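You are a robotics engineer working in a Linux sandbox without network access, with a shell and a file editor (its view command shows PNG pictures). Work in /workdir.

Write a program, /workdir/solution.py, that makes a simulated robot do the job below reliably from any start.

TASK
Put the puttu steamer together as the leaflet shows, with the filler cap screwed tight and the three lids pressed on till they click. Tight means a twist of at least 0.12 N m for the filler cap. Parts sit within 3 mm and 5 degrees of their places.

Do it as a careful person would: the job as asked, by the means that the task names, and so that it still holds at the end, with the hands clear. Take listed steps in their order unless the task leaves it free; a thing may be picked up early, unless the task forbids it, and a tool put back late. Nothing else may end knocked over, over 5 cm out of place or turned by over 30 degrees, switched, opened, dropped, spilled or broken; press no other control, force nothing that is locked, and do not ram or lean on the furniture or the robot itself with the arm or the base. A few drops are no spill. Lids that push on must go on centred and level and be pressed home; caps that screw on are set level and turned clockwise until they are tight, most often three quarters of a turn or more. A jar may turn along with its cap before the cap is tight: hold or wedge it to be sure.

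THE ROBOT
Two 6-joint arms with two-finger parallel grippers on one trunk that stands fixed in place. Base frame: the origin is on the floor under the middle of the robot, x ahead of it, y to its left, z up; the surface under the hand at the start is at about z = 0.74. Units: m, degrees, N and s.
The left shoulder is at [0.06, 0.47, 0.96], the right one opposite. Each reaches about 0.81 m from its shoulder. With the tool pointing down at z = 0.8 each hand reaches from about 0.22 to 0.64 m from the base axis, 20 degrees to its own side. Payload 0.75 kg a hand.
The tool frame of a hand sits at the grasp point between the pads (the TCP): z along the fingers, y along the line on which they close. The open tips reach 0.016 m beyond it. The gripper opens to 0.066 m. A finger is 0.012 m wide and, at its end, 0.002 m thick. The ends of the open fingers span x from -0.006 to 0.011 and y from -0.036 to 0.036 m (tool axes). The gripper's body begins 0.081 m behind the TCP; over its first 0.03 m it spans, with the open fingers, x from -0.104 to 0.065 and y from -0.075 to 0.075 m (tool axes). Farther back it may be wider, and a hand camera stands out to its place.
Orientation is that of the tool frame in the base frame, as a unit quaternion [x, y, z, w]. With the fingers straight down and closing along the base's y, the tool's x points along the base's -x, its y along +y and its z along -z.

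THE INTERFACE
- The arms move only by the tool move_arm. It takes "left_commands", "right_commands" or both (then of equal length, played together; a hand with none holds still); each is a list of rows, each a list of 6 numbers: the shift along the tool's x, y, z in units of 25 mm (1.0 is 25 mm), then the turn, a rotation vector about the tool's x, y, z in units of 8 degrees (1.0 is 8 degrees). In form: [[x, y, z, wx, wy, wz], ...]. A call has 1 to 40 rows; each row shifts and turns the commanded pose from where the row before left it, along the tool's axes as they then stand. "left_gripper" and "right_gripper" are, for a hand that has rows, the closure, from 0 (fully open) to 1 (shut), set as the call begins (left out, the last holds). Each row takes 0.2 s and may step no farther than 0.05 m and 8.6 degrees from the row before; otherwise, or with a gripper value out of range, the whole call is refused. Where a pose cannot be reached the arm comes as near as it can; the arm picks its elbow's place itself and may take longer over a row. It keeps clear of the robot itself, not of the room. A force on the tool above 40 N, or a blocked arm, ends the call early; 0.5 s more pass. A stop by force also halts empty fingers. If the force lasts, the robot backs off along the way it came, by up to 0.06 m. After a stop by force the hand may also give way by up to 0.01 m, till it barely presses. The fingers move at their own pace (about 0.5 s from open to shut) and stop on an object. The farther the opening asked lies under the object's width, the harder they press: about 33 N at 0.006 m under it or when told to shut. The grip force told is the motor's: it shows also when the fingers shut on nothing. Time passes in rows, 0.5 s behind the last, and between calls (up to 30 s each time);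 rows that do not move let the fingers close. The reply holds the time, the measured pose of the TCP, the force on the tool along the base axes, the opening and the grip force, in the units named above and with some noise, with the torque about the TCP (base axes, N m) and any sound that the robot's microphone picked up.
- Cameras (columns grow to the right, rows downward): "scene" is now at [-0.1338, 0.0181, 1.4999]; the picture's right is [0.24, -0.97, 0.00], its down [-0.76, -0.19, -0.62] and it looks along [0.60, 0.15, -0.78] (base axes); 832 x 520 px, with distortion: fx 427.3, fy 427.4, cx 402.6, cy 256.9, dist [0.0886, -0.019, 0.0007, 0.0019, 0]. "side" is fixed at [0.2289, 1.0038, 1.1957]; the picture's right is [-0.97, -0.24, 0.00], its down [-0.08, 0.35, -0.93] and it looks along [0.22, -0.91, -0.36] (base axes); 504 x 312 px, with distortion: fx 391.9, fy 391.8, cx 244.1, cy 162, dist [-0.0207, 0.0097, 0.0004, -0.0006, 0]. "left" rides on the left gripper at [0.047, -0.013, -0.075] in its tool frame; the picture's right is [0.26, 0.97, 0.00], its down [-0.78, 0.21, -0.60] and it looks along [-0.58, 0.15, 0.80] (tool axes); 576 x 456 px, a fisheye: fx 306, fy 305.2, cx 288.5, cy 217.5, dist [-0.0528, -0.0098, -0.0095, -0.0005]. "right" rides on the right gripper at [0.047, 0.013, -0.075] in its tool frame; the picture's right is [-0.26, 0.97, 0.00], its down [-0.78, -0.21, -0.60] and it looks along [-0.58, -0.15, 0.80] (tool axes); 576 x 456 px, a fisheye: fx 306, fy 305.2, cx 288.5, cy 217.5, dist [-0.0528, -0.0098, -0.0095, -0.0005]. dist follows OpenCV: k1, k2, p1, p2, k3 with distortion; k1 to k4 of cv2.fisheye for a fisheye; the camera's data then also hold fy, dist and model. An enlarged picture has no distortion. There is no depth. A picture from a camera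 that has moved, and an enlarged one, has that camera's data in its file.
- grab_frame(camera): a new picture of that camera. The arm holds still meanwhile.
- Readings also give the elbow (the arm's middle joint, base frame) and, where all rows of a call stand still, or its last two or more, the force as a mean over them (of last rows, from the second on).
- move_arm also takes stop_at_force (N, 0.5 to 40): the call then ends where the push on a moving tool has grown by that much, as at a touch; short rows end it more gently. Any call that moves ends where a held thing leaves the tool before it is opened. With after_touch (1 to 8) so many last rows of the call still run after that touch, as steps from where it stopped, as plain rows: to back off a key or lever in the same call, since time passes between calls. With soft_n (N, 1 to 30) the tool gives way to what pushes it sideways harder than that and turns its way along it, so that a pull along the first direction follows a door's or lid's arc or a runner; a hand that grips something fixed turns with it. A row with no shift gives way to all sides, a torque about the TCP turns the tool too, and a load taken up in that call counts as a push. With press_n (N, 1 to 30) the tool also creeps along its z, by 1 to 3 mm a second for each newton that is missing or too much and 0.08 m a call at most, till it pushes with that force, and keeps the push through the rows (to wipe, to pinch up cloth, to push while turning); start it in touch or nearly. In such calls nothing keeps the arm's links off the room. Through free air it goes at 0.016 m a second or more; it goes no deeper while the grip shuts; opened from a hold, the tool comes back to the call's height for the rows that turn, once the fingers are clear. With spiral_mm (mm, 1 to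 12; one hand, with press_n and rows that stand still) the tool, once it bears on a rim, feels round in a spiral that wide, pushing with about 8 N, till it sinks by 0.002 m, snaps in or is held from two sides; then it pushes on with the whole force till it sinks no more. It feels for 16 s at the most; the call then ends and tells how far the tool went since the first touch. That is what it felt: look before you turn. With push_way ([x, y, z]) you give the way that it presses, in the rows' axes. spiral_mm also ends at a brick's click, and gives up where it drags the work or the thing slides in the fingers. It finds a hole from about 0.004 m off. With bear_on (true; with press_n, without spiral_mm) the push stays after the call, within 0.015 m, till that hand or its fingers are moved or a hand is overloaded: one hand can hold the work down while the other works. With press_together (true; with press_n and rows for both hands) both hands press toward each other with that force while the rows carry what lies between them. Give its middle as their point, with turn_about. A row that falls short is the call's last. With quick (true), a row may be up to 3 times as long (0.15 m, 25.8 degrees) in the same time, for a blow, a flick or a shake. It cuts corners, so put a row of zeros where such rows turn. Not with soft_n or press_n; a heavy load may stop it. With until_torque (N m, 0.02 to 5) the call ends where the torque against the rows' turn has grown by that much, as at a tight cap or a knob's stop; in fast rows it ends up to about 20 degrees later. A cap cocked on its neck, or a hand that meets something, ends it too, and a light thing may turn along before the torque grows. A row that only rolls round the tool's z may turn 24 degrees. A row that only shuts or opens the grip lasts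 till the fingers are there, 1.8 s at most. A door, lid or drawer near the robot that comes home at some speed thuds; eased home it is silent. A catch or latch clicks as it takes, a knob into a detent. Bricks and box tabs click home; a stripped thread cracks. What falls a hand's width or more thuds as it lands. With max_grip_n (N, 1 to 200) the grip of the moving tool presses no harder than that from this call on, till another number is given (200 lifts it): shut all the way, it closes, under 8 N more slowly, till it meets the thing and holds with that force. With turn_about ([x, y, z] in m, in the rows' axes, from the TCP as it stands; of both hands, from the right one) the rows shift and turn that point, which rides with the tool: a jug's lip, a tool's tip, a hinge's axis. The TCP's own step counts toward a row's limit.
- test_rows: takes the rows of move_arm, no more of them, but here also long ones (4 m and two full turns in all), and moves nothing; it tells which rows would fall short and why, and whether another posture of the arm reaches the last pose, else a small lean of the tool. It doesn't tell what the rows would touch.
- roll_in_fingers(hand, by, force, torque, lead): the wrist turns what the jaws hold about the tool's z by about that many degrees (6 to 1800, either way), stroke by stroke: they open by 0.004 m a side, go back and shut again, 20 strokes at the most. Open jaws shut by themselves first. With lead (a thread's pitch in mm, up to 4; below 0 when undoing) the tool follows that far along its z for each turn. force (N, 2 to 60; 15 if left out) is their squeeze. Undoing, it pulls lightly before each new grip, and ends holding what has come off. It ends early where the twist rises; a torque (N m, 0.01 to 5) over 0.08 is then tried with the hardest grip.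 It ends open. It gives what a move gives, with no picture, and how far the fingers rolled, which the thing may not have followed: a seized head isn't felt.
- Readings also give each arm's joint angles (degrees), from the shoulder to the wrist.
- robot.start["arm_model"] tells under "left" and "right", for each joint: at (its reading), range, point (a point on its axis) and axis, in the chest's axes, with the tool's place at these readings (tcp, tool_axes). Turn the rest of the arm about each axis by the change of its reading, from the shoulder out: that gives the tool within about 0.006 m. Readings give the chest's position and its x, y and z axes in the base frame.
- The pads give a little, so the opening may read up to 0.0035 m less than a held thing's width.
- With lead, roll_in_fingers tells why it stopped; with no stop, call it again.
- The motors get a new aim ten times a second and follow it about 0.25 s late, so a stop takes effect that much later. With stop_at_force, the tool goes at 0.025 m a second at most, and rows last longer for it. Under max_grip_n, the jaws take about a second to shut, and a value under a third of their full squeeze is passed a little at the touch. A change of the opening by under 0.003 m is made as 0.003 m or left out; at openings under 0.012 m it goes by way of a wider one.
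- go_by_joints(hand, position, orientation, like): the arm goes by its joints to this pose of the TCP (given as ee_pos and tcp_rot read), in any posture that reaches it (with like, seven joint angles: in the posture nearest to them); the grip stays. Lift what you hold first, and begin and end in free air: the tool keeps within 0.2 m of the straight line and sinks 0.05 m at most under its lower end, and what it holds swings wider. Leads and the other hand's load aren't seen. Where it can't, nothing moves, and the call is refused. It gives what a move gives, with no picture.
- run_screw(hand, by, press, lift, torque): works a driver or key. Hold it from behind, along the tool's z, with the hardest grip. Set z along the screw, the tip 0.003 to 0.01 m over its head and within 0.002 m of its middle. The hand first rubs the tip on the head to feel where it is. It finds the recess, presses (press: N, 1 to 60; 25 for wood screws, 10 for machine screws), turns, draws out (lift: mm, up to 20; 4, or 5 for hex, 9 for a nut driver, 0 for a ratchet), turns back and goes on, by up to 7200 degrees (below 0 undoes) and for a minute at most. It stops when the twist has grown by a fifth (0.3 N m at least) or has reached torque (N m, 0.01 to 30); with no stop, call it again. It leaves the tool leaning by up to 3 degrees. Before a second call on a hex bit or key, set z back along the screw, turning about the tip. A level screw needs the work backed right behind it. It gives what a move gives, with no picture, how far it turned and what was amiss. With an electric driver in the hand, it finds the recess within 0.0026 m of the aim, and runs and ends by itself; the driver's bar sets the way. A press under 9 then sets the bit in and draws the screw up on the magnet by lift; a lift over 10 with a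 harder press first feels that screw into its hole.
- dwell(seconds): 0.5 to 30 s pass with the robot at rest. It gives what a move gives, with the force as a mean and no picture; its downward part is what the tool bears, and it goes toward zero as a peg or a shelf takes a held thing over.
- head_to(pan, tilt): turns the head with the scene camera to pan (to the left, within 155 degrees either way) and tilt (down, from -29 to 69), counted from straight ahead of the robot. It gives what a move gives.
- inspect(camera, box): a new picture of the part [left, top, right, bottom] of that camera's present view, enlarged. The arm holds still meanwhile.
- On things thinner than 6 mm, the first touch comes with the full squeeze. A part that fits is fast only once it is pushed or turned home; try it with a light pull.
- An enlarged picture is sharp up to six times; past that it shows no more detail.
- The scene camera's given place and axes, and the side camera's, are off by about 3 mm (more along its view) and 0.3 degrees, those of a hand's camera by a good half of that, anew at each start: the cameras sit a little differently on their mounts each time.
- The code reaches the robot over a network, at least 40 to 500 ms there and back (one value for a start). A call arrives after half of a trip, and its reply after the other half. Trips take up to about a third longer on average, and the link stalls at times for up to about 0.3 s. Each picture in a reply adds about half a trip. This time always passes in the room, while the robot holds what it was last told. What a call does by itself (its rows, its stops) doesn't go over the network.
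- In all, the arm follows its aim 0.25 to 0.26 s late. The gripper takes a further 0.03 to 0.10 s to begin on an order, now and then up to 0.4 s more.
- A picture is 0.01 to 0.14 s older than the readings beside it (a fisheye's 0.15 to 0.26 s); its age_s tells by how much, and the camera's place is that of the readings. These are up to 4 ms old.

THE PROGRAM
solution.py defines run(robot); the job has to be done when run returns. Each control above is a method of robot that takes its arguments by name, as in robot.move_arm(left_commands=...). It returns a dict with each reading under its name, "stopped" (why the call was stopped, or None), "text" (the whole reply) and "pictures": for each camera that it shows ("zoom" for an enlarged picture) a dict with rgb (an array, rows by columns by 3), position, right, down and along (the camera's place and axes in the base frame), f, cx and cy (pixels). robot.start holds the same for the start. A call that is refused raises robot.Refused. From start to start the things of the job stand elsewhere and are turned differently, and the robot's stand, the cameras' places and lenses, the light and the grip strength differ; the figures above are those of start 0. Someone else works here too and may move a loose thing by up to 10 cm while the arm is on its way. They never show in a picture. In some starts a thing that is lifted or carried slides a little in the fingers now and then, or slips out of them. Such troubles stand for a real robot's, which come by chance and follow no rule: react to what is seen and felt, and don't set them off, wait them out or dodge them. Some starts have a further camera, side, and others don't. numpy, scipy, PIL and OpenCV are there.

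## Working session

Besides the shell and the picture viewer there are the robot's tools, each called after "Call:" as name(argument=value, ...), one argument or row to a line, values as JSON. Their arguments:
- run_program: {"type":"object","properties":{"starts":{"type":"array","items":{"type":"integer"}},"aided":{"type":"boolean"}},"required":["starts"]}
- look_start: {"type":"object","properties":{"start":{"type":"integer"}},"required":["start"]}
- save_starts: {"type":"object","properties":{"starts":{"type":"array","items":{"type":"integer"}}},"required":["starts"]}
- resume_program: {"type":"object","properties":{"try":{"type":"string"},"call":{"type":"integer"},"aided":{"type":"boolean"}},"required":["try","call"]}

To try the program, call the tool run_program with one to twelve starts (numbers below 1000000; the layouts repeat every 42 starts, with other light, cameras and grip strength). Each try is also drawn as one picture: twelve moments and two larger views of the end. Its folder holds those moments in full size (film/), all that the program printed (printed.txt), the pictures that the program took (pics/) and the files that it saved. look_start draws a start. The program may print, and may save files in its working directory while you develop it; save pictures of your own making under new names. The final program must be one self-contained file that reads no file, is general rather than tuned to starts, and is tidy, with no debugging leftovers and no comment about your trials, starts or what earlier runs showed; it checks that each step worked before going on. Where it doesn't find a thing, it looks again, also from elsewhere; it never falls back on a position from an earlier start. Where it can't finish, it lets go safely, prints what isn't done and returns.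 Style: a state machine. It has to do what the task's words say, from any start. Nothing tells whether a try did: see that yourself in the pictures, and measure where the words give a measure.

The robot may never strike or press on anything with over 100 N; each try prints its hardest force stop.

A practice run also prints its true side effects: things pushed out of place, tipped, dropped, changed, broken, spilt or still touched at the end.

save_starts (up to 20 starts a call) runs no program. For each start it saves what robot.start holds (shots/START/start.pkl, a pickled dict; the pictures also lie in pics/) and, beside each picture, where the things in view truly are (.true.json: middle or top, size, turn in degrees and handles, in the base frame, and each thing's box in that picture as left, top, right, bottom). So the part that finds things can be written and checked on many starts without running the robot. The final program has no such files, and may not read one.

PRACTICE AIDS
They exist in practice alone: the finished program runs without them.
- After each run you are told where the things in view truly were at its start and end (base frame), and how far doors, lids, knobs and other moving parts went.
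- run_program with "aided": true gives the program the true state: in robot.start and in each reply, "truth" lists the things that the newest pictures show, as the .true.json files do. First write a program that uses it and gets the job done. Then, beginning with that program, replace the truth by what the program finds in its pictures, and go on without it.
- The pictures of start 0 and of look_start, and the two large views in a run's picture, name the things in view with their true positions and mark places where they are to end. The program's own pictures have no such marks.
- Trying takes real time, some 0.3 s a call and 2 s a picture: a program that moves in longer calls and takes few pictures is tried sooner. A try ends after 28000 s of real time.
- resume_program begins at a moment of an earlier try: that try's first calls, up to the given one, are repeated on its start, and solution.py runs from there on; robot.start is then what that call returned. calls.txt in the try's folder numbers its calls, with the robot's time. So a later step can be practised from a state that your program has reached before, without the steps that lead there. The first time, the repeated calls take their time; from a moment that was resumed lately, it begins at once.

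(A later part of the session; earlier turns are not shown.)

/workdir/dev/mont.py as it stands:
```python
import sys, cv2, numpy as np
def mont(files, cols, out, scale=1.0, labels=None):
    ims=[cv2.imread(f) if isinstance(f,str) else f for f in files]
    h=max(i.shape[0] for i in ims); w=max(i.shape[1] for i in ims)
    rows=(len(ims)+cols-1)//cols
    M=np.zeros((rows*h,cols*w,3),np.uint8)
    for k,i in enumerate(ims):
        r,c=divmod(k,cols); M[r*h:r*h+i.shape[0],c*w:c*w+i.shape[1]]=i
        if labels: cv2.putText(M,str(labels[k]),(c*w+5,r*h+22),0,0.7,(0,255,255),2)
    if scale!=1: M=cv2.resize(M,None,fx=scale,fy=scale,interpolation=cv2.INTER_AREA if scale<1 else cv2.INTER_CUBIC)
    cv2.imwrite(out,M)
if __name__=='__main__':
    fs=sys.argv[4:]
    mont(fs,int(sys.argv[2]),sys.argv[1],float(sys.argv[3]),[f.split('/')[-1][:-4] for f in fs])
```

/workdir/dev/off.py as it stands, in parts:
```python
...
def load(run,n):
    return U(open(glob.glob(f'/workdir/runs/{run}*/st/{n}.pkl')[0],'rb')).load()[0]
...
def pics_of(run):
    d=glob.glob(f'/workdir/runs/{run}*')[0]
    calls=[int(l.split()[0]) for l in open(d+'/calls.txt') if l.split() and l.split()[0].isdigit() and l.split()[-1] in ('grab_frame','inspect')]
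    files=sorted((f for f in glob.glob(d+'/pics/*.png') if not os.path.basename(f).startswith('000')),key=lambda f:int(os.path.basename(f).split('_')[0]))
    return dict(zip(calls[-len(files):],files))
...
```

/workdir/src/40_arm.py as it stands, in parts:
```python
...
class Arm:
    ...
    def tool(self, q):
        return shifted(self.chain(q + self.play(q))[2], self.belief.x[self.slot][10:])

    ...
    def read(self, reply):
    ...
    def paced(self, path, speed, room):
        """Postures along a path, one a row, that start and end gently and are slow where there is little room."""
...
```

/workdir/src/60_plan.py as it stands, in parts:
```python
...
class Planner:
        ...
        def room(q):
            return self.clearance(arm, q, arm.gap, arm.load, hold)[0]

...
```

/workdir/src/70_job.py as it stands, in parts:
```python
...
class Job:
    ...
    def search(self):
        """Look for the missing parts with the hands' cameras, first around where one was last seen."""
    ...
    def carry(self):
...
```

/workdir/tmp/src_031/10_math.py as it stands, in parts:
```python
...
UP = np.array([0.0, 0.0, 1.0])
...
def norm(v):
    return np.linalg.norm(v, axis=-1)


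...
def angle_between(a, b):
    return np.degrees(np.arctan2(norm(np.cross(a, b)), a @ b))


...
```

View /workdir/runs/033_start50/film.png

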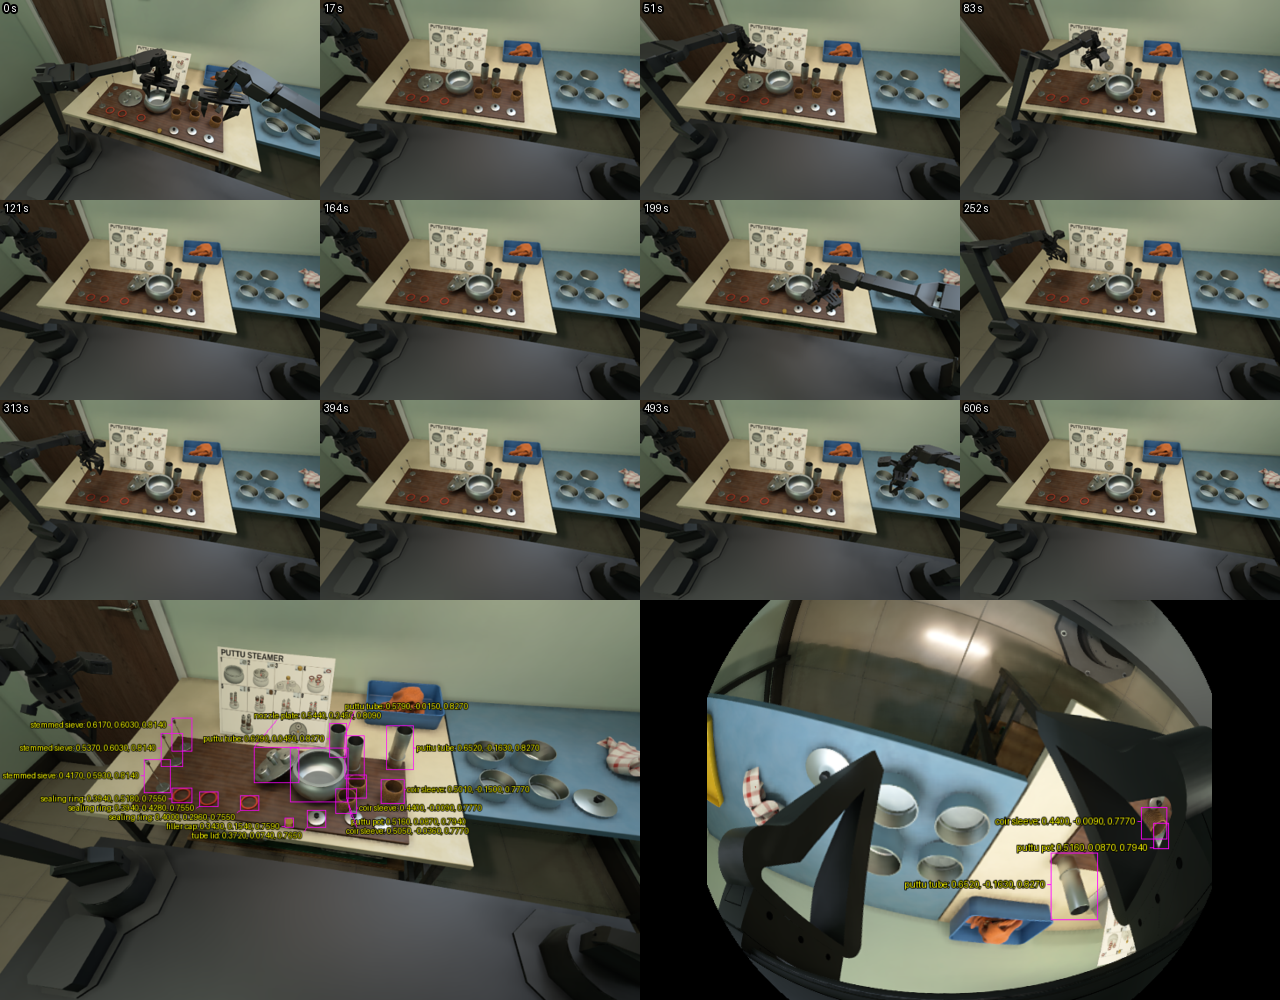

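```bash
cd /workdir; grep -v "followed\| pose \|confirm" runs/033_start50/log.txt | awk '$1>=25 && $1<=75' | cut -c1-200; sed -n 36,60p runs/033_start50/calls.txt
```

```text
  27   42.6 look True 0 0.94/1160 u 2.6 low:
  29   47.4 look True 0 0.95/1033 u 2.5 low:
  31   51.4 look True 0 0.91/1155 u 4.1 low:
  31   51.4 state choose [('plate', 0)] None cpu 15 wall 124
  31   51.4 plans [(0.2, 'left', array([0.55, 0.44, 0.75]), 0)]
  31   51.4 state approach [('plate', 0)] left cpu 15 wall 124
  33   55.0 look True 0 0.95/503 plate 0.92/369 u 3.7 low:
  33   55.0 state grasp [('plate', 0)] left cpu 15 wall 131
  35   60.2 grasp plate 0.0174 [-0.42 -0.31  1.64  0.14 -0.06 -0.39]
  36   62.7 state carry [('plate', 0)] left cpu 15 wall 148
  36   62.7 way 0.0096 [-25.82  54.09  50.85  -2.91  73.97   8.6 ] 0.0
  37   67.0 state align [('plate', 0)] left cpu 16 wall 164
  37   67.0 TROUBLE the plate has left the fingers
  37   67.0 state recover [('plate', 0)] left cpu 16 wall 164
  38   68.3 state release [('plate', 0)] left cpu 16 wall 171
  41   72.9 state check [('plate', 0)] left cpu 16 wall 180
  43   72.9 look False 0 0.25/255 pot 0.00/0 | 0.13/452 pot 0.00/0 u 1.2 low:tube 0.06/222,sleeve 0.14/397,lid 0.33/43
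  43   72.9 look False 1 0.27/256 pot 0.00/0 | 0.13/452 pot 0.00/0 u 1.2 low:tube 0.06/222,sleeve 0.15/398,lid 0.37/43
  43   72.9 look False 3 0.26/254 pot 0.00/0 | 0.13/452 pot 0.00/0 u 1.2 low:tube 0.07/222,sleeve 0.14/397,lid 0.33/43
  43   72.9 look False 0 0.20/734 plate 0.15/485 pot 0.00/0 | 0.14/1219 plate 0.16/747 pot 0.20/20 u 2.3 low:plate 0.15/1232,tube 0.06/218,sleeve 0.14/396,lid 0.36/43
  43   72.9 look False 1 0.23/714 plate 0.21/461 pot 0.00/12 | 0.14/1252 plate 0.16/747 pot 0.06/53 u 3.0 low:pot 0.05/65,plate 0.18/1208,tube 0.06/214,sleeve 0.15/392,lid 0.36/43
  43   72.9 look False 3 0.20/848 plate 0.17/474 pot 0.23/110 | 0.15/1388 plate 0.16/770 pot 0.17/166 u 3.1 low:pot 0.20/276,plate 0.16/1244,tube 0.06/222,sleeve 0.14/407,lid 0.32/42
  43   72.9 state look_again [('plate', 0)] left cpu 23 wall 191
  44   83.1 state check [('plate', 0)] left cpu 23 wall 205
  46   83.1 look False 0 0.51/613 pot 0.00/0 | 0.12/452 pot 0.00/0 u 2.1 low:tube 0.56/44,tube 0.02/136,sleeve 0.11/394,sleeve 0.16/97,lid 0.35/69
  46   83.1 look False 1 0.50/613 pot 0.00/0 | 0.12/452 pot 0.00/0 u 2.1 low:tube 0.44/44,tube 0.02/136,sleeve 0.11/394,sleeve 0.15/97,lid 0.35/69
  46   83.1 look False 3 0.50/613 pot 0.00/0 | 0.12/452 pot 0.00/0 u 2.1 low:tube 0.53/44,tube 0.02/136,sleeve 0.11/394,sleeve 0.14/97,lid 0.36/69
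  46   83.1 look False 0 0.37/1172 plate 0.16/556 pot 0.00/0 | 0.13/1288 plate 0.14/794 pot 0.12/42 u 2.9 low:pot 0.12/42,plate 0.15/1350,tube 0.53/44,tube 0.02/136,sleeve 0.10/395,sleeve 0.16/97,lid 
  46   83.1 look False 1 0.34/1225 plate 0.12/529 pot 0.12/75 | 0.15/1339 plate 0.18/775 pot 0.11/112 u 3.8 low:pot 0.11/187,plate 0.16/1304,tube 0.50/44,tube 0.02/136,sleeve 0.11/405,sleeve 0.16/97,l
  46   83.1 look False 3 0.38/1263 plate 0.33/489 pot 0.14/147 | 0.13/1363 plate 0.12/694 pot 0.18/217 u 5.3 low:pot 0.16/364,plate 0.21/1183,tube 0.56/44,tube 0.03/136,sleeve 0.11/423,sleeve 0.17/97,
  46   83.1 state look_again [('plate', 0)] left cpu 29 wall 216
  47   93.6 state check [('plate', 0)] left cpu 29 wall 229
  49   93.6 look False 0 0.86/283 pot 0.00/0 | 0.12/452 pot 0.00/0 u 1.9 low:tube 0.04/156,sleeve 0.10/298
  49   93.6 look False 1 0.86/283 pot 0.00/0 | 0.12/452 pot 0.00/0 u 1.9 low:tube 0.04/156,sleeve 0.10/298
  49   93.6 look False 3 0.86/283 pot 0.00/0 | 0.12/452 pot 0.00/0 u 1.9 low:tube 0.04/156,sleeve 0.10/298
  49   93.6 look False 0 0.44/855 plate 0.16/572 pot 0.00/0 | 0.11/1138 plate 0.11/646 pot 0.10/40 u 2.7 low:pot 0.10/40,plate 0.13/1218,tube 0.05/159,sleeve 0.10/298
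  49   93.6 look False 1 0.45/951 plate 0.25/553 pot 0.13/114 | 0.13/1290 plate 0.14/678 pot 0.13/160 u 3.3 low:pot 0.13/274,plate 0.19/1231,tube 0.05/156,sleeve 0.10/298
  49   93.6 look False 3 0.43/868 plate 0.18/532 pot 0.33/87 | 0.15/1223 plate 0.16/670 pot 0.21/101 u 2.9 low:pot 0.27/188,plate 0.17/1202,tube 0.05/154,sleeve 0.10/298
  49   93.6 TROUBLE the plate is not seen in its place
  49   93.6 state recover [('plate', 0)] left cpu 35 wall 240
  51  104.0 state review [('plate', 0)] left cpu 35 wall 254
  53  107.6 look False 0 0.12/1240 plate 0.14/798 u 1.1 low:pot 0.14/35,plate 0.14/798,tube 0.08/158,sleeve 0.10/249
  53  107.6 look False 1 0.14/1316 plate 0.18/782 u 3.3 low:pot 0.09/127,plate 0.18/782,tube 0.09/158,sleeve 0.10/249
  53  107.6 look False 3 0.14/1307 plate 0.17/779 u 3.0 low:pot 0.12/121,plate 0.17/779,tube 0.08/158,sleeve 0.10/249
  55  107.6 look False 0 0.22/893 plate 0.26/738 u 1.2 low:plate 0.26/738,tube 0.08/155
  55  107.6 look False 1 0.22/893 plate 0.27/738 u 0.9 low:plate 0.27/738,tube 0.09/155
  55  107.6 look False 3 0.22/1009 plate 0.26/703 u 3.6 low:pot 0.26/151,plate 0.26/703,tube 0.08/155
  62  107.6 look False 0 0.23/893 plate 0.28/738 u 1.1 low:plate 0.28/738,tube 0.06/155
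  62  107.6 look False 1 0.22/894 plate 0.26/739 u 1.0 low:plate 0.26/739,tube 0.06/155
  62  107.6 look False 3 0.25/999 plate 0.28/708 u 3.1 low:pot 0.33/136,plate 0.28/708,tube 0.07/155
  62  107.6 lost plate [0.66 0.24 0.83] 0.3198 906
  63  107.6 look False 0 0.35/1483 tube 0.12/266 u 1.4 low:pot 0.55/49,tube 0.12/266,tube 0.05/291,sleeve 0.11/258,sleeve 0.32/264
  63  107.6 look False 1 0.47/1480 tube 0.86/263 u 3.4 low:pot 0.57/49,tube 0.05/291,sleeve 0.11/258,sleeve 0.31/264
  63  107.6 look False 3 0.47/1480 tube 0.86/263 u 1.7 low:pot 0.55/49,tube 0.04/291,sleeve 0.10/258,sleeve 0.32/264
  63  107.6 lost tube [ 0.58 -0.01  0.75] 0.3312 454
  64  107.6 look False 0 0.18/613 tube 0.05/290 u 1.2 low:pot 0.45/139,tube 0.05/290,sleeve 0.00/86,sleeve 0.29/98
  64  107.6 look False 1 0.21/612 tube 0.14/289 u 2.1 low:pot 0.45/139,tube 0.14/289,sleeve 0.00/86,sleeve 0.29/98
  64  107.6 look False 3 0.48/611 tube 0.77/288 u 3.7 low:pot 0.45/139,sleeve 0.00/86,sleeve 0.29/98
  64  107.6 lost tube [0.62 0.07 0.75] 0.1305 344
  65  107.6 look False 0 0.31/937 sleeve 0.10/322 u 1.1 low:sleeve 0.10/322,sleeve 0.32/316,lid 0.22/158
  65  107.6 look False 1 0.31/936 sleeve 0.09/321 u 1.5 low:sleeve 0.09/321,sleeve 0.32/316,lid 0.23/158
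  65  107.6 look False 3 0.32/932 sleeve 0.14/317 u 2.7 low:sleeve 0.14/317,sleeve 0.32/316,lid 0.23/158
  65  107.6 lost sleeve [0.48 0.09 0.75] 0.1971 385
  66  107.6 look False 0 0.66/1040 sleeve 0.33/316 u 2.1 low:sleeve 0.33/316,lid 0.22/141
  66  107.6 look True 1 0.87/1039 sleeve 0.93/316 u 4.4 low:lid 0.22/141
  67  107.6 look False 0 0.81/1117 lid 0.19/217 u 1.4 low:lid 0.19/217
  67  107.6 look False 1 0.82/1117 lid 0.23/217 u 1.8 low:lid 0.23/217
  67  107.6 look True 3 0.95/1117 lid 0.94/217 u 2.6 low:
  69  107.6 state search [('plate', 0)] left cpu 70 wall 372
  71  150.6 look True 0 0.69/766 u 3.1 low:pot 0.33/87,sleeve 0.56/122,tube 0.54/39,sleeve 0.53/130
  71  150.6 look True 1 0.69/766 u 3.1 low:pot 0.33/87,sleeve 0.56/122,tube 0.54/39,sleeve 0.53/130
  71  150.6 look True 3 0.69/766 u 3.1 low:pot 0.32/87,sleeve 0.56/122,tube 0.54/39,sleeve 0.54/130
  74  159.5 look True 0 0.85/1282 u 3.6 low:pot 0.22/123
36 62.7 s move_arm
37 67.0 s move_arm
38 68.3 s move_arm
39 69.3 s move_arm
40 71.6 s move_arm
41 72.9 s move_arm
42 73.1 s grab_frame
43 73.3 s inspect
44 83.1 s move_arm
45 83.3 s grab_frame
46 83.6 s inspect
47 93.6 s move_arm
48 93.8 s grab_frame
49 94.0 s inspect
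50 101.4 s move_arm
51 104.0 s move_arm
52 107.6 s move_arm
53 107.8 s inspect
54 111.7 s inspect
55 112.4 s inspect
56 121.3 s inspect
57 121.6 s inspect
58 121.9 s inspect
59 122.2 s inspect
60 122.5 s inspect
```

```bash
cd /workdir; ls runs/033_start50/film; grep "followed" runs/033_start50/log.txt | awk '$1>=33 && $1<=41' | cut -c1-330; cat > tmp/t.py <<'E'
exec(open('/workdir/dev/off.py').read())
job=load('033_start50',36); arm=job.arm; sc=job.scene
def follow(legs,speed,free=True,room=None):
    path=arm.q[None]
    for leg in legs: path=np.vstack([path,arm.paced(np.vstack([path[-1],leg]),speed,room)])
    T=arm.tool(path)@job.hold
    for t,r in zip(T,room(path)): print(t[:3,3]*1000,round(angle_between(t[:3,2],UP),1),round(r*1000,1))
arm.follow=follow
job.carry()
j2=load('033_start50',37); print(j2.arm.gap,j2.arm.force,j2.arm.heard)
E
python3 tmp/t.py; python3 dev/mont.py tmp/m.png 2 1 runs/033_start50/ov/0033_0a.jpg runs/033_start50/ov/0043_0a.jpg runs/033_start50/ov/0043_1a.jpg
```

```text
00_0s.png
01_17s.png
02_51s.png
03_83s.png
04_121s.png
05_164s.png
06_199s.png
07_252s.png
08_313s.png
09_394s.png
10_493s.png
11_606s.png
  34   59.0 followed 0.045 True [-2.47 51.57 72.47 -3.04 54.93 15.68] [ 0.12  0.25 -0.22  0.12  0.12 -0.21] [ 0.12  5.42  2.17 -0.14 -7.46  0.23] [ 0.    0.43  0.06 -0.   -0.49  0.  ] [ 0.11 -0.16 -0.1  -0.04 -0.33 -0.09] [-0.01 -0.04 -0.18  0.01 -0.2  -0.02]
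  36   62.7 followed 0.05 True [-2.57 48.18 71.95 -2.88 58.77 15.89] [-0.01 -0.25 -0.2  -0.05  0.16  0.25] [ 0.   -3.16 -0.69 -0.01  3.84  0.01] [ 0.   -0.37 -0.11 -0.    0.48  0.  ] [-0.02 -2.36 -0.85 -0.07  0.22  0.23] [-0.01  0.02 -0.18  0.01 -0.17 -0.02]
  37   67.0 followed 0.18 True [-25.82  52.67  48.56  -2.91  77.67   8.6 ] [-1.04  0.45 -0.74 -0.21  0.2   0.25] [-23.26   4.23 -23.59  -0.09  19.06  -7.04] [-1.17  0.59 -0.91 -0.    0.31 -0.36] [-1.18  0.   -1.4  -0.38  0.31  0.09] [-0.01 -0.04 -0.18  0.01 -0.13 -0.02]
  40   71.6 followed 0.07 True [-25.76  50.79  44.81  -2.89  83.1    8.44] [ 0.13  0.14  0.02 -0.04 -0.02  0.05] [-0.   -1.41 -4.4  -0.    5.81  0.01] [ 0.   -0.18 -0.82 -0.    1.01  0.  ] [-0.02 -2.09 -0.79 -0.06  0.13  0.09] [-0.15  0.07 -0.32  0.01 -0.08  0.05]
way 0.009606673286549072 [-25.82  54.09  50.85  -2.91  73.97   8.6 ] 0.0
[546.11 440.44 773.98] 0.3 30.0
[547.33 440.37 788.95] 0.3 30.0
[548.3  440.31 818.99] 0.3 30.0
[547.32 440.37 849.01] 0.3 30.0
[546.11 440.44 863.98] 0.3 30.0
[549.42 424.66 863.22] 0.3 30.0
[554.22 392.78 861.58] 0.2 30.0
[556.73 357.08 859.57] 0.2 30.0
[556.3  321.31 857.37] 0.1 30.0
[553.35 288.37 855.17] 0.1 29.4
[548.91 260.46 853.18] 0.1 27.5
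[544.1  238.31 851.51] 0.1 25.8
[541.32 227.43 850.67] 0.1 25.1
0.0108 [-5.3  3.9 -2.6] 
```

View /workdir/tmp/m.png

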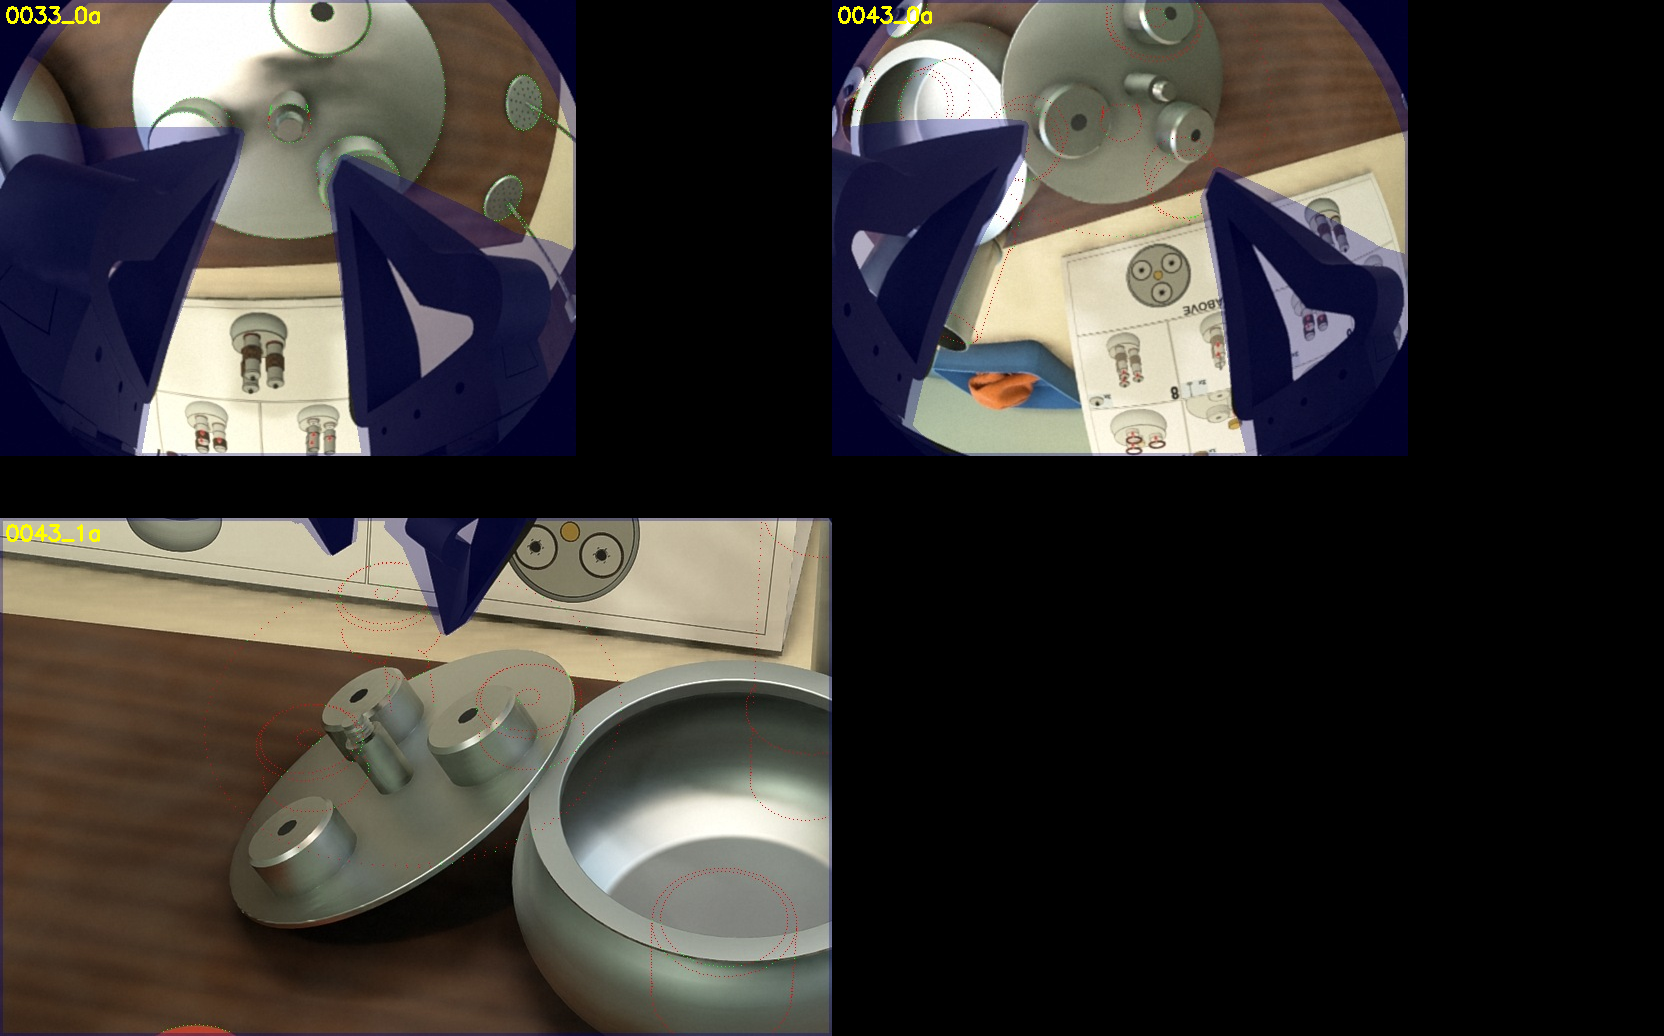

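```bash
cd /workdir; python3 - <<'E'
import glob,re,numpy as np
for f in sorted(glob.glob('runs/02[6-9]_*/log.txt')+glob.glob('runs/03*_*/log.txt')):
    out=[]; kind=None; first=False
    for l in open(f):
        m=re.search(r"state (\w+) \[\('(\w+)'",l)
        if m: kind=m[2]; first=m[1]=='align'
        if ' seen ' in l and first:
            first=False
            v=np.array(re.findall(r'\[([^\]]*)\]',l)[-1].split(),float)
            if np.linalg.norm(v[3:])>4 or abs(v[2])>5: out.append(f"{kind}@{l.split()[0]} {v.round(0).astype(int).tolist()}")
    print(f.split('/')[1],*out,sep='  ')
E
cat > tmp/t.py <<'E'
exec(open('/workdir/dev/off.py').read())
for n in (36,37,38): j=load('033_start50',n); print(n,j.arm.gap,j.arm.force,j.arm.torque)
E
python3 tmp/t.py; grep -h "grasp plate" runs/025_start50/log.txt; grep -h TROUBLE runs/025_start50/log.txt | head -3
```

```text
026_start51  plate@39 [1, 0, 5, 0, 0, -4]
026_start52  tube@261 [-10, 0, 14, 0, 0, 0]
026_start53
026_start54
026_start55
026_start56
026_start57
026_start58  ring@160 [1, 1, 3, -4, 0, 0]
026_start59
026_start61
027_start62
027_start63
027_start64
027_start65
027_start66
027_start67
027_start68
027_start69
027_start70  ring@73 [4, 0, 4, 0, 9, 0]
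027_start71
027_start72
027_start73
031_start104
031_start74
031_start75  ring@237 [1, 1, 2, -5, 2, 0]
031_start76
031_start77
031_start78
031_start79
031_start80
031_start81  ring@185 [1, 1, 1, -7, 1, 1]
031_start86
031_start88
031_start90
033_start0
033_start1  tube@170 [-27, 0, 15, 0, -6, 0]
033_start47
033_start50
033_start53
033_start57
36 0.0106 [-1.1  0.3 -3.5] [ 0.01 -0.16  0.01]
37 0.0108 [-5.3  3.9 -2.6] [-0.11 -0.13  0.07]
38 0.0108 [-6.3  4.9 -3.9] [-0.11 -0.17  0.05]
  35   56.9 grasp plate 0.0174 [-0.86 -0.1   2.26  0.02 -0.03 -0.04]
 157  308.8 TROUBLE the ring doesn't sit in its place
 166  331.0 TROUBLE the fingers closed to 0 mm on the ring
 181  355.0 TROUBLE the fingers closed to 0 mm on the ring
```

```bash
cd /workdir; show(){ grep -v "settle\| pose " runs/$1/log.txt | awk -v a=$2 -v b=$3 '$1>=a && $1<=b' | cut -c1-${4:-190}; echo; }; n=$(grep "get round" runs/033_start57/log.txt | awk '{print $1}'); show 033_start57 $((n-5)) $((n+22)) 260; for s in 1 47 53; do grep -E "fallen|TOPPLE|plans|TROUBLE" runs/033_start$s/log.txt | head -20| cut -c1-150; done
```

```text
  58  104.9 state check [('plate', 0)] left cpu 27 wall 251
  60  104.9 look False 0 0.96/403 pot 0.00/0 | 0.98/426 pot 0.00/0 u 1.9 low:
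  60  104.9 look False 1 0.96/403 pot 0.00/0 | 0.98/426 pot 0.00/0 u 1.9 low:
  60  104.9 look False 3 0.96/403 pot 0.00/0 | 0.98/426 pot 0.00/0 u 1.9 low:
  60  104.9 look True 0 0.94/937 plate 0.93/534 pot 0.00/0 | 0.95/1062 plate 0.93/636 pot 0.00/0 u 1.9 low:
  60  104.9 CHECK plate [ 0.38 -0.1  -0.6 ] 0.0164
  60  104.9 state choose [('tube', 0)] left cpu 30 wall 257
  60  104.9 plans [(1.9, 'left', array([0.58, 0.01, 0.75]), 38)]
  60  104.9 state approach [('tube', 0)] left cpu 30 wall 257
  61  112.8 followed 0.28 True [-44.43  62.78  27.36  12.06  51.52 158.65] [-0.21  0.1  -1.14 -0.23  0.61  0.18] [-10.21  15.63 -25.74  11.18 -26.19 139.78] [ 0.    0.    0.44  0.06 -0.44 -0.1 ] [-0.18 -0.59 -0.92 -0.06  0.09  0.1 ] [ 0.03 -0.22 -0.04 -0.07 -0
  62  112.8 look True 0 0.92/838 tube 0.82/90 u 2.3 low:
  62  112.8 state grasp [('tube', 0)] left cpu 31 wall 272
  63  117.0 followed 0.045 True [-44.41  64.42  34.9   13.72  42.57 156.22] [-0.07  0.51  0.26 -0.05 -0.59 -0.03] [-0.19  1.74  6.4   1.44 -8.34 -2.25] [ 0.    0.18  0.32  0.11 -0.49 -0.15] [-0.1  -0.18  0.48  0.06 -0.96 -0.07] [-0.02 -0.22 -0.04 -0.13  0.05  
  63  117.0 TROUBLE the fingers don't get round the tube
  63  117.0 state recover [('tube', 0)] left cpu 31 wall 278
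  65  120.6 followed 0.07 True [-44.35  62.48  26.77  12.09  52.25 158.77] [ 0.03  0.1  -1.76 -0.19  1.09  0.11] [ 0.   -1.47 -7.73 -1.61  9.01  2.45] [ 0.   -0.02 -0.97 -0.14  0.97  0.24] [ 0.   -2.66 -2.23 -0.39  1.05  0.35] [-0.02 -0.22  0.02 -0.14 -0.1   0
  65  120.6 state review [('tube', 0)] left cpu 31 wall 283
  66  125.7 followed 0.28 True [24.73 -5.51 94.34  1.23 89.82 56.54] [ 0.03  0.12 -0.29  0.24  0.1  -0.24] [  69.11  -67.88   65.82  -11.05   38.66 -102.12] [ 2.81 -2.76  2.68 -0.45  1.57 -4.16] [ 0.15 -1.1  -0.14 -0.09  0.38 -0.26] [-0.02 -0.22 -0.12 -0.19  0
  67  125.7 look True 0 0.95/1115 plate 0.94/703 u 1.1 low:
  73  125.7 state resume [('tube', 0)] left cpu 33 wall 306
  73  125.7 state choose [('tube', 0)] left cpu 33 wall 306
  73  125.7 plans [(2.2, 'left', array([0.58, 0.01, 0.75]), 38)]
  73  125.7 state approach [('tube', 0)] left cpu 33 wall 307
  74  134.1 followed 0.28 True [ -37.99   64.58   23.91  -15.14   55.05 -156.41] [ 0.4   0.39  0.09 -0.01 -0.31  0.23] [ -62.7    70.21  -70.72  -16.13  -34.67 -213.19] [-1.4   1.57 -1.58 -0.36 -0.78 -4.77] [ 0.24 -0.27 -0.6  -0.41 -0.65  0.15] [-0.02 -0.19 -0
  75  134.1 look True 0 0.92/1011 tube 1.00/83 u 3.5 low:
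  75  134.1 state grasp [('tube', 0)] left cpu 34 wall 319
  76  138.7 followed 0.045 True [ -38.01   66.33   31.38  -17.29   46.24 -153.09] [-0.14  0.04 -0.05  0.32  0.19 -0.28] [ 0.38  2.14  7.56 -2.16 -9.12  3.55] [ 0.    0.16  0.36 -0.14 -0.49  0.22] [-0.05 -0.53  0.04 -0.07 -0.22 -0.03] [ 0.08 -0.09 -0.17 -0.13 -
  77  140.4 grasp tube 0.0488 [ 0.18  1.06  0.9   0.04  0.1  -0.12]
  78  142.9 followed 0.05 True [ -37.88   65.18   27.73  -16.23   50.97 -154.74] [-0.   -0.23  0.49 -0.14 -0.5   0.16] [ 0.   -1.07 -3.68  1.22  4.52 -1.91] [ 0.   -0.09 -0.52  0.14  0.58 -0.23] [ 0.08 -2.9  -0.2  -0.16 -0.39  0.07] [ 0.08 -0.09 -0.18 -0.05  0
  78  142.9 state carry [('tube', 0)] left cpu 34 wall 335
  78  142.9 way 0.3621 [ -33.25   28.85   78.86  -21.49   37.28 -147.18] 0.0
  79  147.5 followed 0.18 True [ -33.25   27.29   74.99  -19.23   42.33 -150.19] [ 0.01 -0.17 -0.14  0.27  0.18 -0.23] [  4.62 -38.13  47.74  -3.14  -9.15   4.72] [ 0.19 -0.53  1.52 -0.27 -0.95  0.43] [ 0.23 -2.14  0.06 -0.09 -0.31  0.  ] [ 0.08 -0.09 -0.06 -0
  79  147.5 state align [('tube', 0)] left cpu 35 wall 348
  81  147.5 look True 0 0.96/1031 tube 1.00/85 plate 0.93/280 | 0.93/893 tube 0.95/200 plate 0.92/592 u 1.8 low:
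  81  147.5 seen [-0.82 -0.25 29.31] [-1.25 -0.17 29.53] 0.535 [-0.21  0.59 -0.35 -0.21 -0.1  -0.17]
  82  152.0 followed 0.03 True [ -33.36   27.52   77.47  -20.19   39.13 -148.59] [-0.09 -0.13  0.18 -0.11 -0.17  0.04] [-0.1   0.07  2.34 -0.7  -3.03  1.37] [-0.02  0.02  0.38 -0.12 -0.5   0.23] [-0.14 -0.55  0.35 -0.39 -0.61  0.21] [ 0.09 -0.13 -0.1  -0.02 -0
  82  152.0 state enter [('tube', 0)] left cpu 36 wall 363
  83  154.3 enter 13.4 [0.18 2.38 6.74] [-1.6  1.4 -2.4]
  83  154.3 state lower [('tube', 0)] left cpu 36 wall 372
  84  156.5 followed 0.03 False [ -33.36   28.89   79.25  -21.39   36.68 -147.04] [-0.09 -0.02 -0.35  0.15 -0.22 -0.21] [-0.16  0.17  1.83 -1.19 -2.69  1.67] [-0.04  0.05  0.45 -0.31 -0.67  0.43] [-0.15 -0.45 -0.14 -0.16 -0.7  -0.03] [ 0.09 -0.13 -0.05 -0.05 -
  84  156.5 lower -2.0 [-1.04  3.13 -4.91] [ 2.2 -0.3 -1. ]
  84  156.5 state release [('tube', 0)] left cpu 36 wall 380

  31   53.6 plans [(0.1, 'left', array([0.5 , 0.39, 0.75]), 0)]
  48   83.5 plans [(3.8, 'left', array([0.61, 0.02, 0.75]), 46)]
  56  105.3 TOPPLE 301.9828
  56  105.3 TROUBLE toppled on purpose
  68  114.9 fallen 0.5659 [545.62   4.91 778.86] [0.65 0.76 0.03] 0.5388 206
  68  114.9 fallen 0.5659 [545.36   5.96 780.  ] [-0.69 -0.72  0.05] 0.386 239
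  69  114.9 fallen 0.5624 [820.1  240.31 777.57] [ 0.98  0.2  -0.  ] 0.5428 197
  69  114.9 fallen 0.5624 [819.22 239.96 780.31] [-0.98 -0.2   0.02] 0.4605 220
  70  114.9 fallen 0.5545 [225.92 479.96 782.61] [-0.02  1.    0.04] 0.5439 250
  70  114.9 fallen 0.5545 [226.56 478.08 781.34] [-0.01 -1.    0.02] 0.3852 278
  71  114.9 fallen 0.5537 [225.67 460.69 783.16] [-0.02  1.    0.04] 0.5173 254
  71  114.9 fallen 0.5537 [226.02 460.72 782.46] [-0.02 -1.    0.05] 0.4428 280
  72  114.9 fallen 0.5458 [815.01 351.28 775.85] [ 0.96  0.28 -0.01] 0.5051 196
  72  114.9 fallen 0.5458 [815.14 351.49 778.16] [-0.96 -0.28  0.  ] 0.4089 218
 127  275.0 plans [(2.8, 'right', array([ 0.6 , -0.06,  0.75]), 38)]
 140  304.8 plans [(0.5, 'left', array([0.37, 0.09, 0.75]), 30)]
 143  313.6 TROUBLE something has been moved
 156  321.4 fallen 0.6098 [518.49  30.19 779.44] [0.85 0.52 0.01] 0.669 225
 156  321.4 fallen 0.6098 [520.68  31.25 779.1 ] [-0.85 -0.53 -0.02] 0.9796 265
 157  321.4 fallen 0.5727 [824.15 244.67 778.75] [ 0.98  0.21 -0.01] 0.5469 198
  31   47.2 plans [(0.1, 'left', array([0.5 , 0.33, 0.75]), 0)]
  51   80.6 plans [(3.6, 'right', array([ 0.62, -0.05,  0.75]), 38)]
  60  106.8 TOPPLE 252.3073
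  60  106.8 TROUBLE toppled on purpose
  73  115.8 fallen 0.6766 [543.96 -32.85 776.  ] [-0.9   0.43 -0.01] 0.9487 290
  73  115.8 fallen 0.6766 [542.37 -31.65 774.46] [ 0.91 -0.42 -0.01] 0.6721 244
  74  115.8 fallen 0.558 [736.97  26.73 777.25] [-0.06  1.    0.05] 0.7127 277
  74  115.8 fallen 0.558 [733.38  24.1  776.75] [ 0.06 -1.   -0.05] 0.412 264
  75  115.8 fallen 0.5459 [830.89  79.64 779.23] [1.   0.06 0.03] 0.5194 225
  75  115.8 fallen 0.5459 [829.61  79.88 780.72] [-1.   -0.06  0.03] 0.3888 249
  76  115.8 fallen 0.5368 [734.34 133.83 776.93] [-0.23  0.97 -0.01] 0.5458 277
  76  115.8 fallen 0.5368 [731.46 128.11 780.88] [ 0.1  -0.99 -0.1 ] 0.3604 255
  77  115.8 fallen 0.532 [826.87 302.01 777.  ] [0.98 0.22 0.  ] 0.4739 221
  77  115.8 fallen 0.532 [826.   301.34 778.52] [-0.98 -0.21  0.01] 0.3523 242
  77  115.8 plans [(2.4, 'right', array([ 0.56, -0.15,  0.75]), 30)]
  89  188.3 plans [(0.3, 'left', array([ 0.39, -0.02,  0.75]), 30)]
 110  232.4 TROUBLE the tube doesn't sit in its place
 110  232.4 plans [(0.5, 'left', array([0.54, 0.12, 0.84]), 30)]
 132  274.0 TROUBLE the tube doesn't sit in its place
 132  274.0 plans [(0.6, 'left', array([0.54, 0.12, 0.84]), 30)]
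  31   56.3 plans [(0.3, 'left', array([0.51, 0.42, 0.75]), 0)]
  55   98.5 plans [(1.0, 'left', array([0.57, 0.02, 0.75]), 38)]
  63  121.4 TOPPLE 323.8482
  63  121.4 TROUBLE toppled on purpose
  76  131.4 fallen 0.5553 [804.27 250.44 772.58] [ 0.98  0.19 -0.06] 0.556 220
  76  131.4 fallen 0.5553 [805.31 250.09 778.71] [-0.98 -0.19 -0.  ] 0.4401 242
  77  131.4 fallen 0.5469 [221.98 482.54 789.33] [-0.04  1.    0.06] 0.4722 278
  77  131.4 fallen 0.5469 [222.67 482.34 787.89] [-0.02 -1.    0.05] 0.3194 308
  78  131.4 fallen 0.5368 [221.81 458.37 789.85] [-0.04  1.    0.07] 0.4464 286
  78  131.4 fallen 0.5368 [224.73 460.85 784.06] [-0.   -1.    0.04] 0.2611 311
  79  131.4 fallen 0.5209 [804.89 359.2  779.64] [0.97 0.26 0.01] 0.4811 217
  79  131.4 fallen 0.5209 [808.19 363.31 780.03] [-0.97 -0.26 -0.02] 0.3978 238
  80  131.4 fallen 0.5192 [546.09 -68.46 781.19] [0.36 0.93 0.03] 0.837 239
  80  131.4 fallen 0.5192 [549.52 -69.26 777.47] [-0.37 -0.93 -0.02] 0.9716 282
  80  131.4 plans [(3.0, 'right', array([ 0.61, -0.06,  0.75]), 38)]
  92  213.3 plans [(0.3, 'left', array([0.4 , 0.07, 0.75]), 30)]
 114  262.3 TROUBLE the tube doesn't sit in its place
 114  262.3 plans [(0.5, 'left', array([0.54, 0.19, 0.84]), 30)]
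 135  302.7 TROUBLE the tube doesn't sit in its place
 135  302.7 plans [(0.6, 'left', array([0.54, 0.2 , 0.84]), 30)]
```

```bash
cd /workdir; grep -E "state review" runs/033_start{1,47,53}/log.txt | cut -c1-70; python3 - <<'E'
exec(open('/workdir/dev/off.py').read())
ims=[]
for run,n in (('033_start1',68),('033_start1',156),('033_start47',73),('033_start53',80)):
    ims.append(cv2.imread(pics_of(run)[n]))
mont(ims,2,'/workdir/tmp/m.png')
E
```

```text
runs/033_start1/log.txt:  59  109.9 state review [('tube', 0)] left cp
runs/033_start1/log.txt: 145  317.5 state review [('tube', 0)] left cp
runs/033_start1/log.txt: 226  473.1 state review [('tube', 0)] left cp
runs/033_start1/log.txt: 236  477.0 state review [('tube', 0)] left cp
runs/033_start1/log.txt: 245  477.0 state review [('tube', 0)] left cp
runs/033_start1/log.txt: 254  477.0 state review [('tube', 0)] left cp
runs/033_start47/log.txt:  63  111.3 state review [('tube', 0)] right 
runs/033_start47/log.txt: 177  356.2 state review [('tube', 0)] left c
runs/033_start47/log.txt: 187  360.1 state review [('tube', 0)] left c
runs/033_start47/log.txt: 196  360.1 state review [('tube', 0)] left c
runs/033_start47/log.txt: 205  360.1 state review [('tube', 0)] left c
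runs/033_start53/log.txt:  66  126.3 state review [('tube', 0)] left c
runs/033_start53/log.txt: 175  382.7 state review [('tube', 0)] left c
runs/033_start53/log.txt: 185  386.2 state review [('tube', 0)] left c
runs/033_start53/log.txt: 194  386.2 state review [('tube', 0)] left c
runs/033_start53/log.txt: 203  386.2 state review [('tube', 0)] left c
```

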